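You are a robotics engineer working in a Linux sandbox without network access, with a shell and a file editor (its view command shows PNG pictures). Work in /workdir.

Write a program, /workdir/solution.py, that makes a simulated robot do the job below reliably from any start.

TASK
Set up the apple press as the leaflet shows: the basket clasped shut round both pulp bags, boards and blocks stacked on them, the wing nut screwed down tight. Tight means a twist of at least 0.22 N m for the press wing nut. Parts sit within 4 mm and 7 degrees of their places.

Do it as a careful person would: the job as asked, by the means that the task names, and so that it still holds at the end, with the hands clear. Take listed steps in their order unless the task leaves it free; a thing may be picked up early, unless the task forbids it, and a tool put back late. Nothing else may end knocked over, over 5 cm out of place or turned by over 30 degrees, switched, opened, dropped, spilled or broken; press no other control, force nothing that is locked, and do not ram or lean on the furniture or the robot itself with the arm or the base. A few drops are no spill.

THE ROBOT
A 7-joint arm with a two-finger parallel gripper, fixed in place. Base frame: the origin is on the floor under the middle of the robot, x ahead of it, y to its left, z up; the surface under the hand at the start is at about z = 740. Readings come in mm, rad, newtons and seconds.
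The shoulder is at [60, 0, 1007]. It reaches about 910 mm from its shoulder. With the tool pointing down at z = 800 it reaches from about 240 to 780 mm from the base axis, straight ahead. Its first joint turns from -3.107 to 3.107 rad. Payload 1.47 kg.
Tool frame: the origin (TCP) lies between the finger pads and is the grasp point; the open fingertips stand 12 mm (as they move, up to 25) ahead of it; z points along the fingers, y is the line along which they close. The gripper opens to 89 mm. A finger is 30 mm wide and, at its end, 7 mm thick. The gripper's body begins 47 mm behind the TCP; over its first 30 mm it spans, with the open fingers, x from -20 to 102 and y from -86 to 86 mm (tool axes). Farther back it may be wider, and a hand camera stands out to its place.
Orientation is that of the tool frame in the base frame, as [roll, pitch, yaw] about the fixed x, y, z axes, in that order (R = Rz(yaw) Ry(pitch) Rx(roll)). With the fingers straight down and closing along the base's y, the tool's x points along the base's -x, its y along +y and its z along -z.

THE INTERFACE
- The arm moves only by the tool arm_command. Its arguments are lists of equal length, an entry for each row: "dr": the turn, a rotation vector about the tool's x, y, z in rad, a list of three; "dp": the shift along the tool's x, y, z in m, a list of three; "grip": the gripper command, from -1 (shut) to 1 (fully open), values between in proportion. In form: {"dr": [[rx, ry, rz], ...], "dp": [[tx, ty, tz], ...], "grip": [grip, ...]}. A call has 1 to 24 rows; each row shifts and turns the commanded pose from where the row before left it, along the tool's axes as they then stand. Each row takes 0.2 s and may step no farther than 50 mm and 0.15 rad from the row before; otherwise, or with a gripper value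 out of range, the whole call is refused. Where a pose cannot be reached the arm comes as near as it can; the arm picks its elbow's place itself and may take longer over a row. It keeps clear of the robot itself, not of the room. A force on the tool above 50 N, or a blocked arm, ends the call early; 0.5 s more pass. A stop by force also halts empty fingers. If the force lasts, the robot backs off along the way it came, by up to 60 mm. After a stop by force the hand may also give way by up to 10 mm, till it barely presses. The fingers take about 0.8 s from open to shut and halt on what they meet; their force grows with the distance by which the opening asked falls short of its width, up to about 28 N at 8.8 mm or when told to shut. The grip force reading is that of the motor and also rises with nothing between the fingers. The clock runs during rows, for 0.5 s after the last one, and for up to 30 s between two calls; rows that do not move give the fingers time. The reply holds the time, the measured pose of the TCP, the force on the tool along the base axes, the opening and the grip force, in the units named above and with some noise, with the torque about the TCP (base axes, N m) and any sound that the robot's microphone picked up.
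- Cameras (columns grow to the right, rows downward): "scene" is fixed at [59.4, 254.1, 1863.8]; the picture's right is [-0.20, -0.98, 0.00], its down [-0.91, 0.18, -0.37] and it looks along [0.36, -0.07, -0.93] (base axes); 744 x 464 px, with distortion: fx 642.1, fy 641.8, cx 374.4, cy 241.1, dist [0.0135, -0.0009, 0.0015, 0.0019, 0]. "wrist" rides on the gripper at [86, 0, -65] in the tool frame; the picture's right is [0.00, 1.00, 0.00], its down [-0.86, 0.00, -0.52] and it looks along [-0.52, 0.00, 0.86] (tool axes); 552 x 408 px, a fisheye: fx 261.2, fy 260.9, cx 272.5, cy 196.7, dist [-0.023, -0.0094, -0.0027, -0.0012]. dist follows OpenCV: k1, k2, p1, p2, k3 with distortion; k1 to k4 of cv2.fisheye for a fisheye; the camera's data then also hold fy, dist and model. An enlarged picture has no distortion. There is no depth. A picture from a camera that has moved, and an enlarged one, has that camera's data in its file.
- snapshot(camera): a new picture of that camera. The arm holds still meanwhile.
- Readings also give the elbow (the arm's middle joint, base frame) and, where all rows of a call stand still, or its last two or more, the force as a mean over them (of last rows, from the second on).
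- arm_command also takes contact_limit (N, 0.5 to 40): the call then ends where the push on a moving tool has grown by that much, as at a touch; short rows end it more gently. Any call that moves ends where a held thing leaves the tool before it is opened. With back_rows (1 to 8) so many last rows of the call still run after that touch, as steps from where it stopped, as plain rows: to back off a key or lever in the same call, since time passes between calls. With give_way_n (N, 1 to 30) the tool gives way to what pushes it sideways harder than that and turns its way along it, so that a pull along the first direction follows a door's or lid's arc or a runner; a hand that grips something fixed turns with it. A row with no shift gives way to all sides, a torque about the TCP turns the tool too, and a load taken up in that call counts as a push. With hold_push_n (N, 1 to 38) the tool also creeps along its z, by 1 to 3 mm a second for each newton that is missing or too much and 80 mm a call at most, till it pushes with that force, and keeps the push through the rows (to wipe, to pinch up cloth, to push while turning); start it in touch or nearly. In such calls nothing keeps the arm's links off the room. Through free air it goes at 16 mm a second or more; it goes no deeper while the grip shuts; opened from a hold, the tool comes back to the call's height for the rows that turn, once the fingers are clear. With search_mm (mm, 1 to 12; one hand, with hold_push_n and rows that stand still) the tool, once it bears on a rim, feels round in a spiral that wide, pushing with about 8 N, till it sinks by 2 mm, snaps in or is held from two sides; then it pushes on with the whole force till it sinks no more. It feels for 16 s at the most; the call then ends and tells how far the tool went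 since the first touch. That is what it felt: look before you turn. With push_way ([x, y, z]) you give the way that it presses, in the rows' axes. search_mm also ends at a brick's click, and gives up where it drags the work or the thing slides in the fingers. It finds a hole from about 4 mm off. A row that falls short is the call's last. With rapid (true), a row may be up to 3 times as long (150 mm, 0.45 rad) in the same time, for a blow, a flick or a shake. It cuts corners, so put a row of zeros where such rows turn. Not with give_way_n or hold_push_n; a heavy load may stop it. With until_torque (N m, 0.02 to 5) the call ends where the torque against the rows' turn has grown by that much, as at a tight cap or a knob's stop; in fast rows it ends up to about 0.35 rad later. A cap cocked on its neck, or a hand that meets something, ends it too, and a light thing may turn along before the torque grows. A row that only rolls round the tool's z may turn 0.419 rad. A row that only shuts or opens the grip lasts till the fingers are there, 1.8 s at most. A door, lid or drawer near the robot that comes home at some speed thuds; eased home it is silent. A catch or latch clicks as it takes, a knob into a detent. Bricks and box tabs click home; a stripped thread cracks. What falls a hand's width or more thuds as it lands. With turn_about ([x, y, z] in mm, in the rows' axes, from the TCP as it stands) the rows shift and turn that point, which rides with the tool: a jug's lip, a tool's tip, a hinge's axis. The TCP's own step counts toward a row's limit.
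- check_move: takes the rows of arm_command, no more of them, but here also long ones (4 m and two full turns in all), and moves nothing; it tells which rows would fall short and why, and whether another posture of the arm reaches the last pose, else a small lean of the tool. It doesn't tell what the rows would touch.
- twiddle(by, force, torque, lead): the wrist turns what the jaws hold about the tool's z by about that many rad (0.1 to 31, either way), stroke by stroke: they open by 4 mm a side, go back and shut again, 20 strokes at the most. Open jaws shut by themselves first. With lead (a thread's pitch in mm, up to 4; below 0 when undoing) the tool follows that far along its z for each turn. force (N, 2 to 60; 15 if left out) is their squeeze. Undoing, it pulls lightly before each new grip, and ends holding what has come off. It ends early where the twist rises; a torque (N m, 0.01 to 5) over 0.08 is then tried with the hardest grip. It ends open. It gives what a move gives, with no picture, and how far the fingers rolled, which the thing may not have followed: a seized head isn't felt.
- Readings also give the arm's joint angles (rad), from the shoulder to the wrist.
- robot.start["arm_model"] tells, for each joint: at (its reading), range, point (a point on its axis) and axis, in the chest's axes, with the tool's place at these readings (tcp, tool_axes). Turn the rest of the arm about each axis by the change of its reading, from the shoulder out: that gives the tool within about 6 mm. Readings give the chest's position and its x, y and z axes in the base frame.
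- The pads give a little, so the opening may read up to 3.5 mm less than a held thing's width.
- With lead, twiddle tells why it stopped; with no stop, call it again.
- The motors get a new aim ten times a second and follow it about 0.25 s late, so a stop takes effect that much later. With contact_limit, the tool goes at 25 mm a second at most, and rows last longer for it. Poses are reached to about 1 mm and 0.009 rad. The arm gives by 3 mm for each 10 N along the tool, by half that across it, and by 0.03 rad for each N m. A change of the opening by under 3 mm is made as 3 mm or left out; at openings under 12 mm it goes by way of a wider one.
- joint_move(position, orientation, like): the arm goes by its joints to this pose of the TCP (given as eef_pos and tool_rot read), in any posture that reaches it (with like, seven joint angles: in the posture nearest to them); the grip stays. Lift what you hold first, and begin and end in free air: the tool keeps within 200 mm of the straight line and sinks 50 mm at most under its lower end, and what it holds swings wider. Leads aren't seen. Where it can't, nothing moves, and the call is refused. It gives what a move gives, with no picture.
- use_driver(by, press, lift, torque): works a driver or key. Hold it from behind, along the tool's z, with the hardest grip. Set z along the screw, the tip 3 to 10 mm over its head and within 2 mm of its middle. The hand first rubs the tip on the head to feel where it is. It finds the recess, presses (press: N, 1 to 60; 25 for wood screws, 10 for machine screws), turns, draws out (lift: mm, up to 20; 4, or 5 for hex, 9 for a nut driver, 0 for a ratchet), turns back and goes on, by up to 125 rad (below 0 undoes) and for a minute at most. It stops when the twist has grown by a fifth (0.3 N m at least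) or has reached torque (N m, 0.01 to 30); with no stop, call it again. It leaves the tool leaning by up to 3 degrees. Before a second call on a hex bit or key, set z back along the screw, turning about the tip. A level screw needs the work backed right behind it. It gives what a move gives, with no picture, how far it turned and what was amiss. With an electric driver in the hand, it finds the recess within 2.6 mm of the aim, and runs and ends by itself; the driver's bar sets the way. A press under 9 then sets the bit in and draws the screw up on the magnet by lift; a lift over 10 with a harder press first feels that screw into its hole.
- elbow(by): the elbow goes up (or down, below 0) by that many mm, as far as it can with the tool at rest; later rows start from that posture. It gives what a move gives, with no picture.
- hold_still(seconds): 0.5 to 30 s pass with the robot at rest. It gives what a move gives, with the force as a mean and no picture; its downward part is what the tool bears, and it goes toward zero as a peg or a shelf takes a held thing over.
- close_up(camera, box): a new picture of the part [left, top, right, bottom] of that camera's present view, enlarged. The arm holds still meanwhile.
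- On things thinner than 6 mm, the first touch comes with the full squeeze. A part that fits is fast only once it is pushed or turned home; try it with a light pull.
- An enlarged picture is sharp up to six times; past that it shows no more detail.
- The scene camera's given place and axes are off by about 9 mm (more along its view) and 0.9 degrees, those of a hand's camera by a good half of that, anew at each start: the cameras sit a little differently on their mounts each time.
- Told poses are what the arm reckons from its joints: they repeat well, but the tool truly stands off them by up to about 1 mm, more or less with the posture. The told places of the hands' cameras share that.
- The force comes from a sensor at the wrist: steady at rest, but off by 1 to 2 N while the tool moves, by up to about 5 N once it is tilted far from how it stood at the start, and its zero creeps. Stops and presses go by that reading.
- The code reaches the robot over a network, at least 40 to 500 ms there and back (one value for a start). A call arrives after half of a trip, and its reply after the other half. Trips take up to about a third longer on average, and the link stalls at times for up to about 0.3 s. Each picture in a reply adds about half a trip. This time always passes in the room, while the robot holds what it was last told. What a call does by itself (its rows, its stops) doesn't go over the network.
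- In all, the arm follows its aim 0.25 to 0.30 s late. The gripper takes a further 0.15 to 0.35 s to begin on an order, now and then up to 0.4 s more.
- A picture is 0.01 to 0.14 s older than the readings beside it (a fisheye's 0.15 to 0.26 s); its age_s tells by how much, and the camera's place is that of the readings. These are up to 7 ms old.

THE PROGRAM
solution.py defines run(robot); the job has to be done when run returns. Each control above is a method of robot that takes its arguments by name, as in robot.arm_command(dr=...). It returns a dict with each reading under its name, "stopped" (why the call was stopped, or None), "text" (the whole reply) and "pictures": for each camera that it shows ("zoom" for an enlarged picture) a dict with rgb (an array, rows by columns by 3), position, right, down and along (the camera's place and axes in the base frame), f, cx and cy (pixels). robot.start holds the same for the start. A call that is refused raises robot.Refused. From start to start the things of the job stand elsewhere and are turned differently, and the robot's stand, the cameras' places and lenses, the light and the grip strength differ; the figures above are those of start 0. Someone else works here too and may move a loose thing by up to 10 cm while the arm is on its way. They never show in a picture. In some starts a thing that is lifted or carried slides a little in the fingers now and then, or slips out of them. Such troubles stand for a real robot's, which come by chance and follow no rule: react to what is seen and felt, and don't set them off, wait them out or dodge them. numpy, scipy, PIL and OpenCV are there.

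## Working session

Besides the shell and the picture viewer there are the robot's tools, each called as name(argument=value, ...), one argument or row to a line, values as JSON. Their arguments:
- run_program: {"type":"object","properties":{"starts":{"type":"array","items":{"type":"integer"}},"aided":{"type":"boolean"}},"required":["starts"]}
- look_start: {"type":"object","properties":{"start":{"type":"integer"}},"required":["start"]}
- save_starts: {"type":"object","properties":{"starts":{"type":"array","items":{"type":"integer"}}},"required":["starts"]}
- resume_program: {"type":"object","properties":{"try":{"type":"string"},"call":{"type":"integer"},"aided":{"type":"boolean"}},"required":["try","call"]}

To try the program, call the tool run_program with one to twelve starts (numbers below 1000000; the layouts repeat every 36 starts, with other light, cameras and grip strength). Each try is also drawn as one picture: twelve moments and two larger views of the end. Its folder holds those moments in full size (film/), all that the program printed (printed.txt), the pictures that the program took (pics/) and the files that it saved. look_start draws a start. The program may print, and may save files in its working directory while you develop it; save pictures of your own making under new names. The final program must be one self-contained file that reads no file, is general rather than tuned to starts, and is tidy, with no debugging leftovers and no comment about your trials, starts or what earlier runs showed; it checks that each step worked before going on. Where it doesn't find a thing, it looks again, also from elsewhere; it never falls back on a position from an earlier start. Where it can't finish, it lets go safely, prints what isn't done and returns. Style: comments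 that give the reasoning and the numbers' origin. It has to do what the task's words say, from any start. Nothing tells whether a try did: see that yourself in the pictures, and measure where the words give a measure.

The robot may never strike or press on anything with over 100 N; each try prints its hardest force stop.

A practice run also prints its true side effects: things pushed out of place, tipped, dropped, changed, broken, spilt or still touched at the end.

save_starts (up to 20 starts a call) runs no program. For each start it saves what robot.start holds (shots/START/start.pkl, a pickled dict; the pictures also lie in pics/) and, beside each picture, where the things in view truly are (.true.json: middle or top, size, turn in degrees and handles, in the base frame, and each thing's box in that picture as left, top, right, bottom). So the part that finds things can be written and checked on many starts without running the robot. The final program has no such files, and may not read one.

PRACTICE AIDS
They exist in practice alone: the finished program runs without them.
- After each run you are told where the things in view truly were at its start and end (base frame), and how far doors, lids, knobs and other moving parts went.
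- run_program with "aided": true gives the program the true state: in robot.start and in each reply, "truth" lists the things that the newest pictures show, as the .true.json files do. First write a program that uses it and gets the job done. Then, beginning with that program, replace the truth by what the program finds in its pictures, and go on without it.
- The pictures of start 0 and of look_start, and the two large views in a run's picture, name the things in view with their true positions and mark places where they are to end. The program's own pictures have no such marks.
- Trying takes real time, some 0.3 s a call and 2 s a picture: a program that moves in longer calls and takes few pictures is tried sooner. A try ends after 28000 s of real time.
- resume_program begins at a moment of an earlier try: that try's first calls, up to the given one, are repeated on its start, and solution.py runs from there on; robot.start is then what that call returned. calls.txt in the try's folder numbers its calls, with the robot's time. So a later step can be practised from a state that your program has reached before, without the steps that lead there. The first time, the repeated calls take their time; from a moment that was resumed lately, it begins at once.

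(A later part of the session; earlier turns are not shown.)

View /workdir/runs/064_start195/film.png

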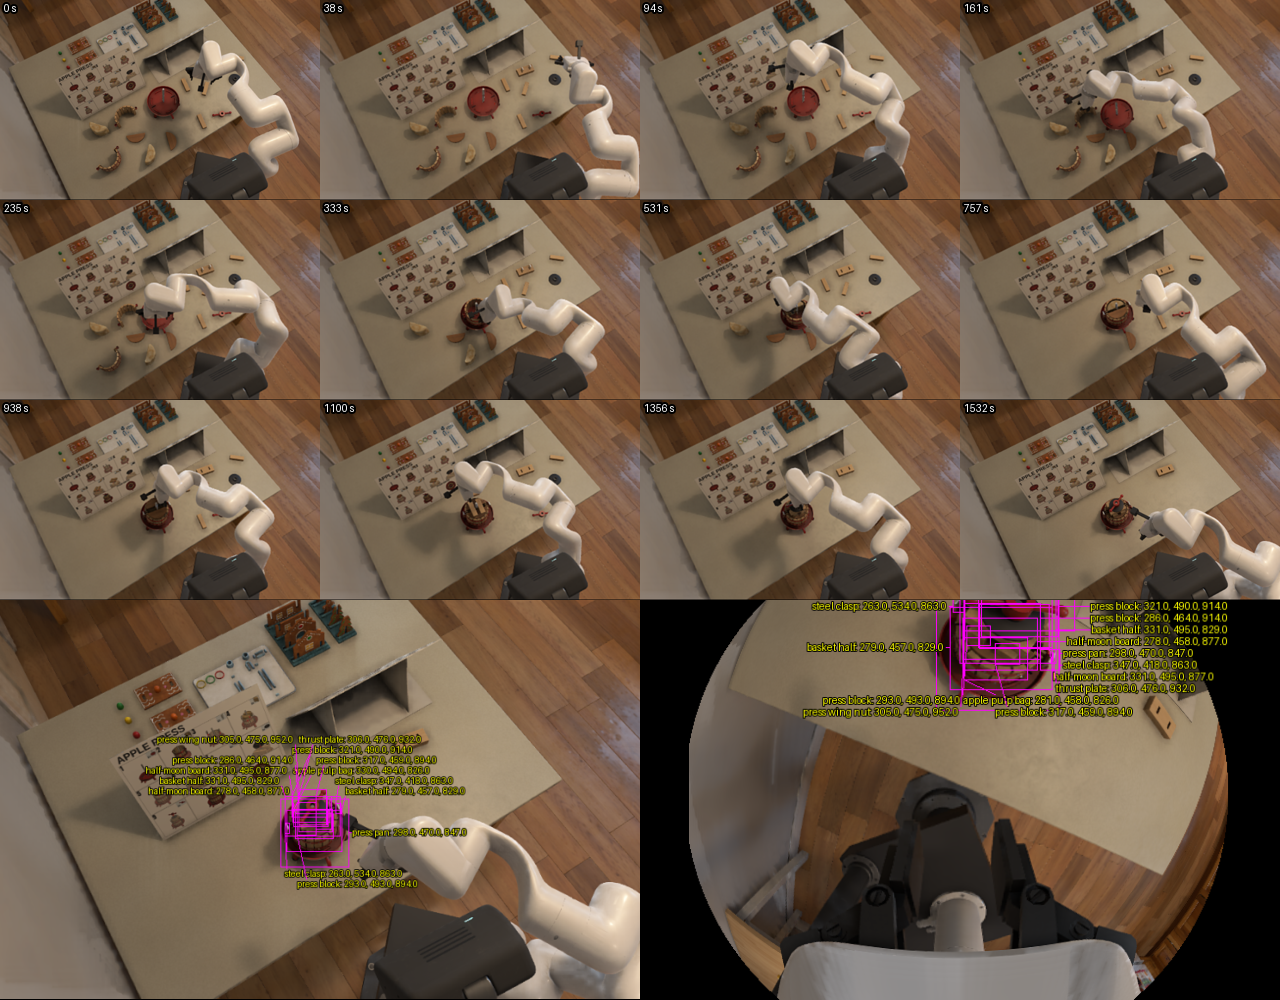

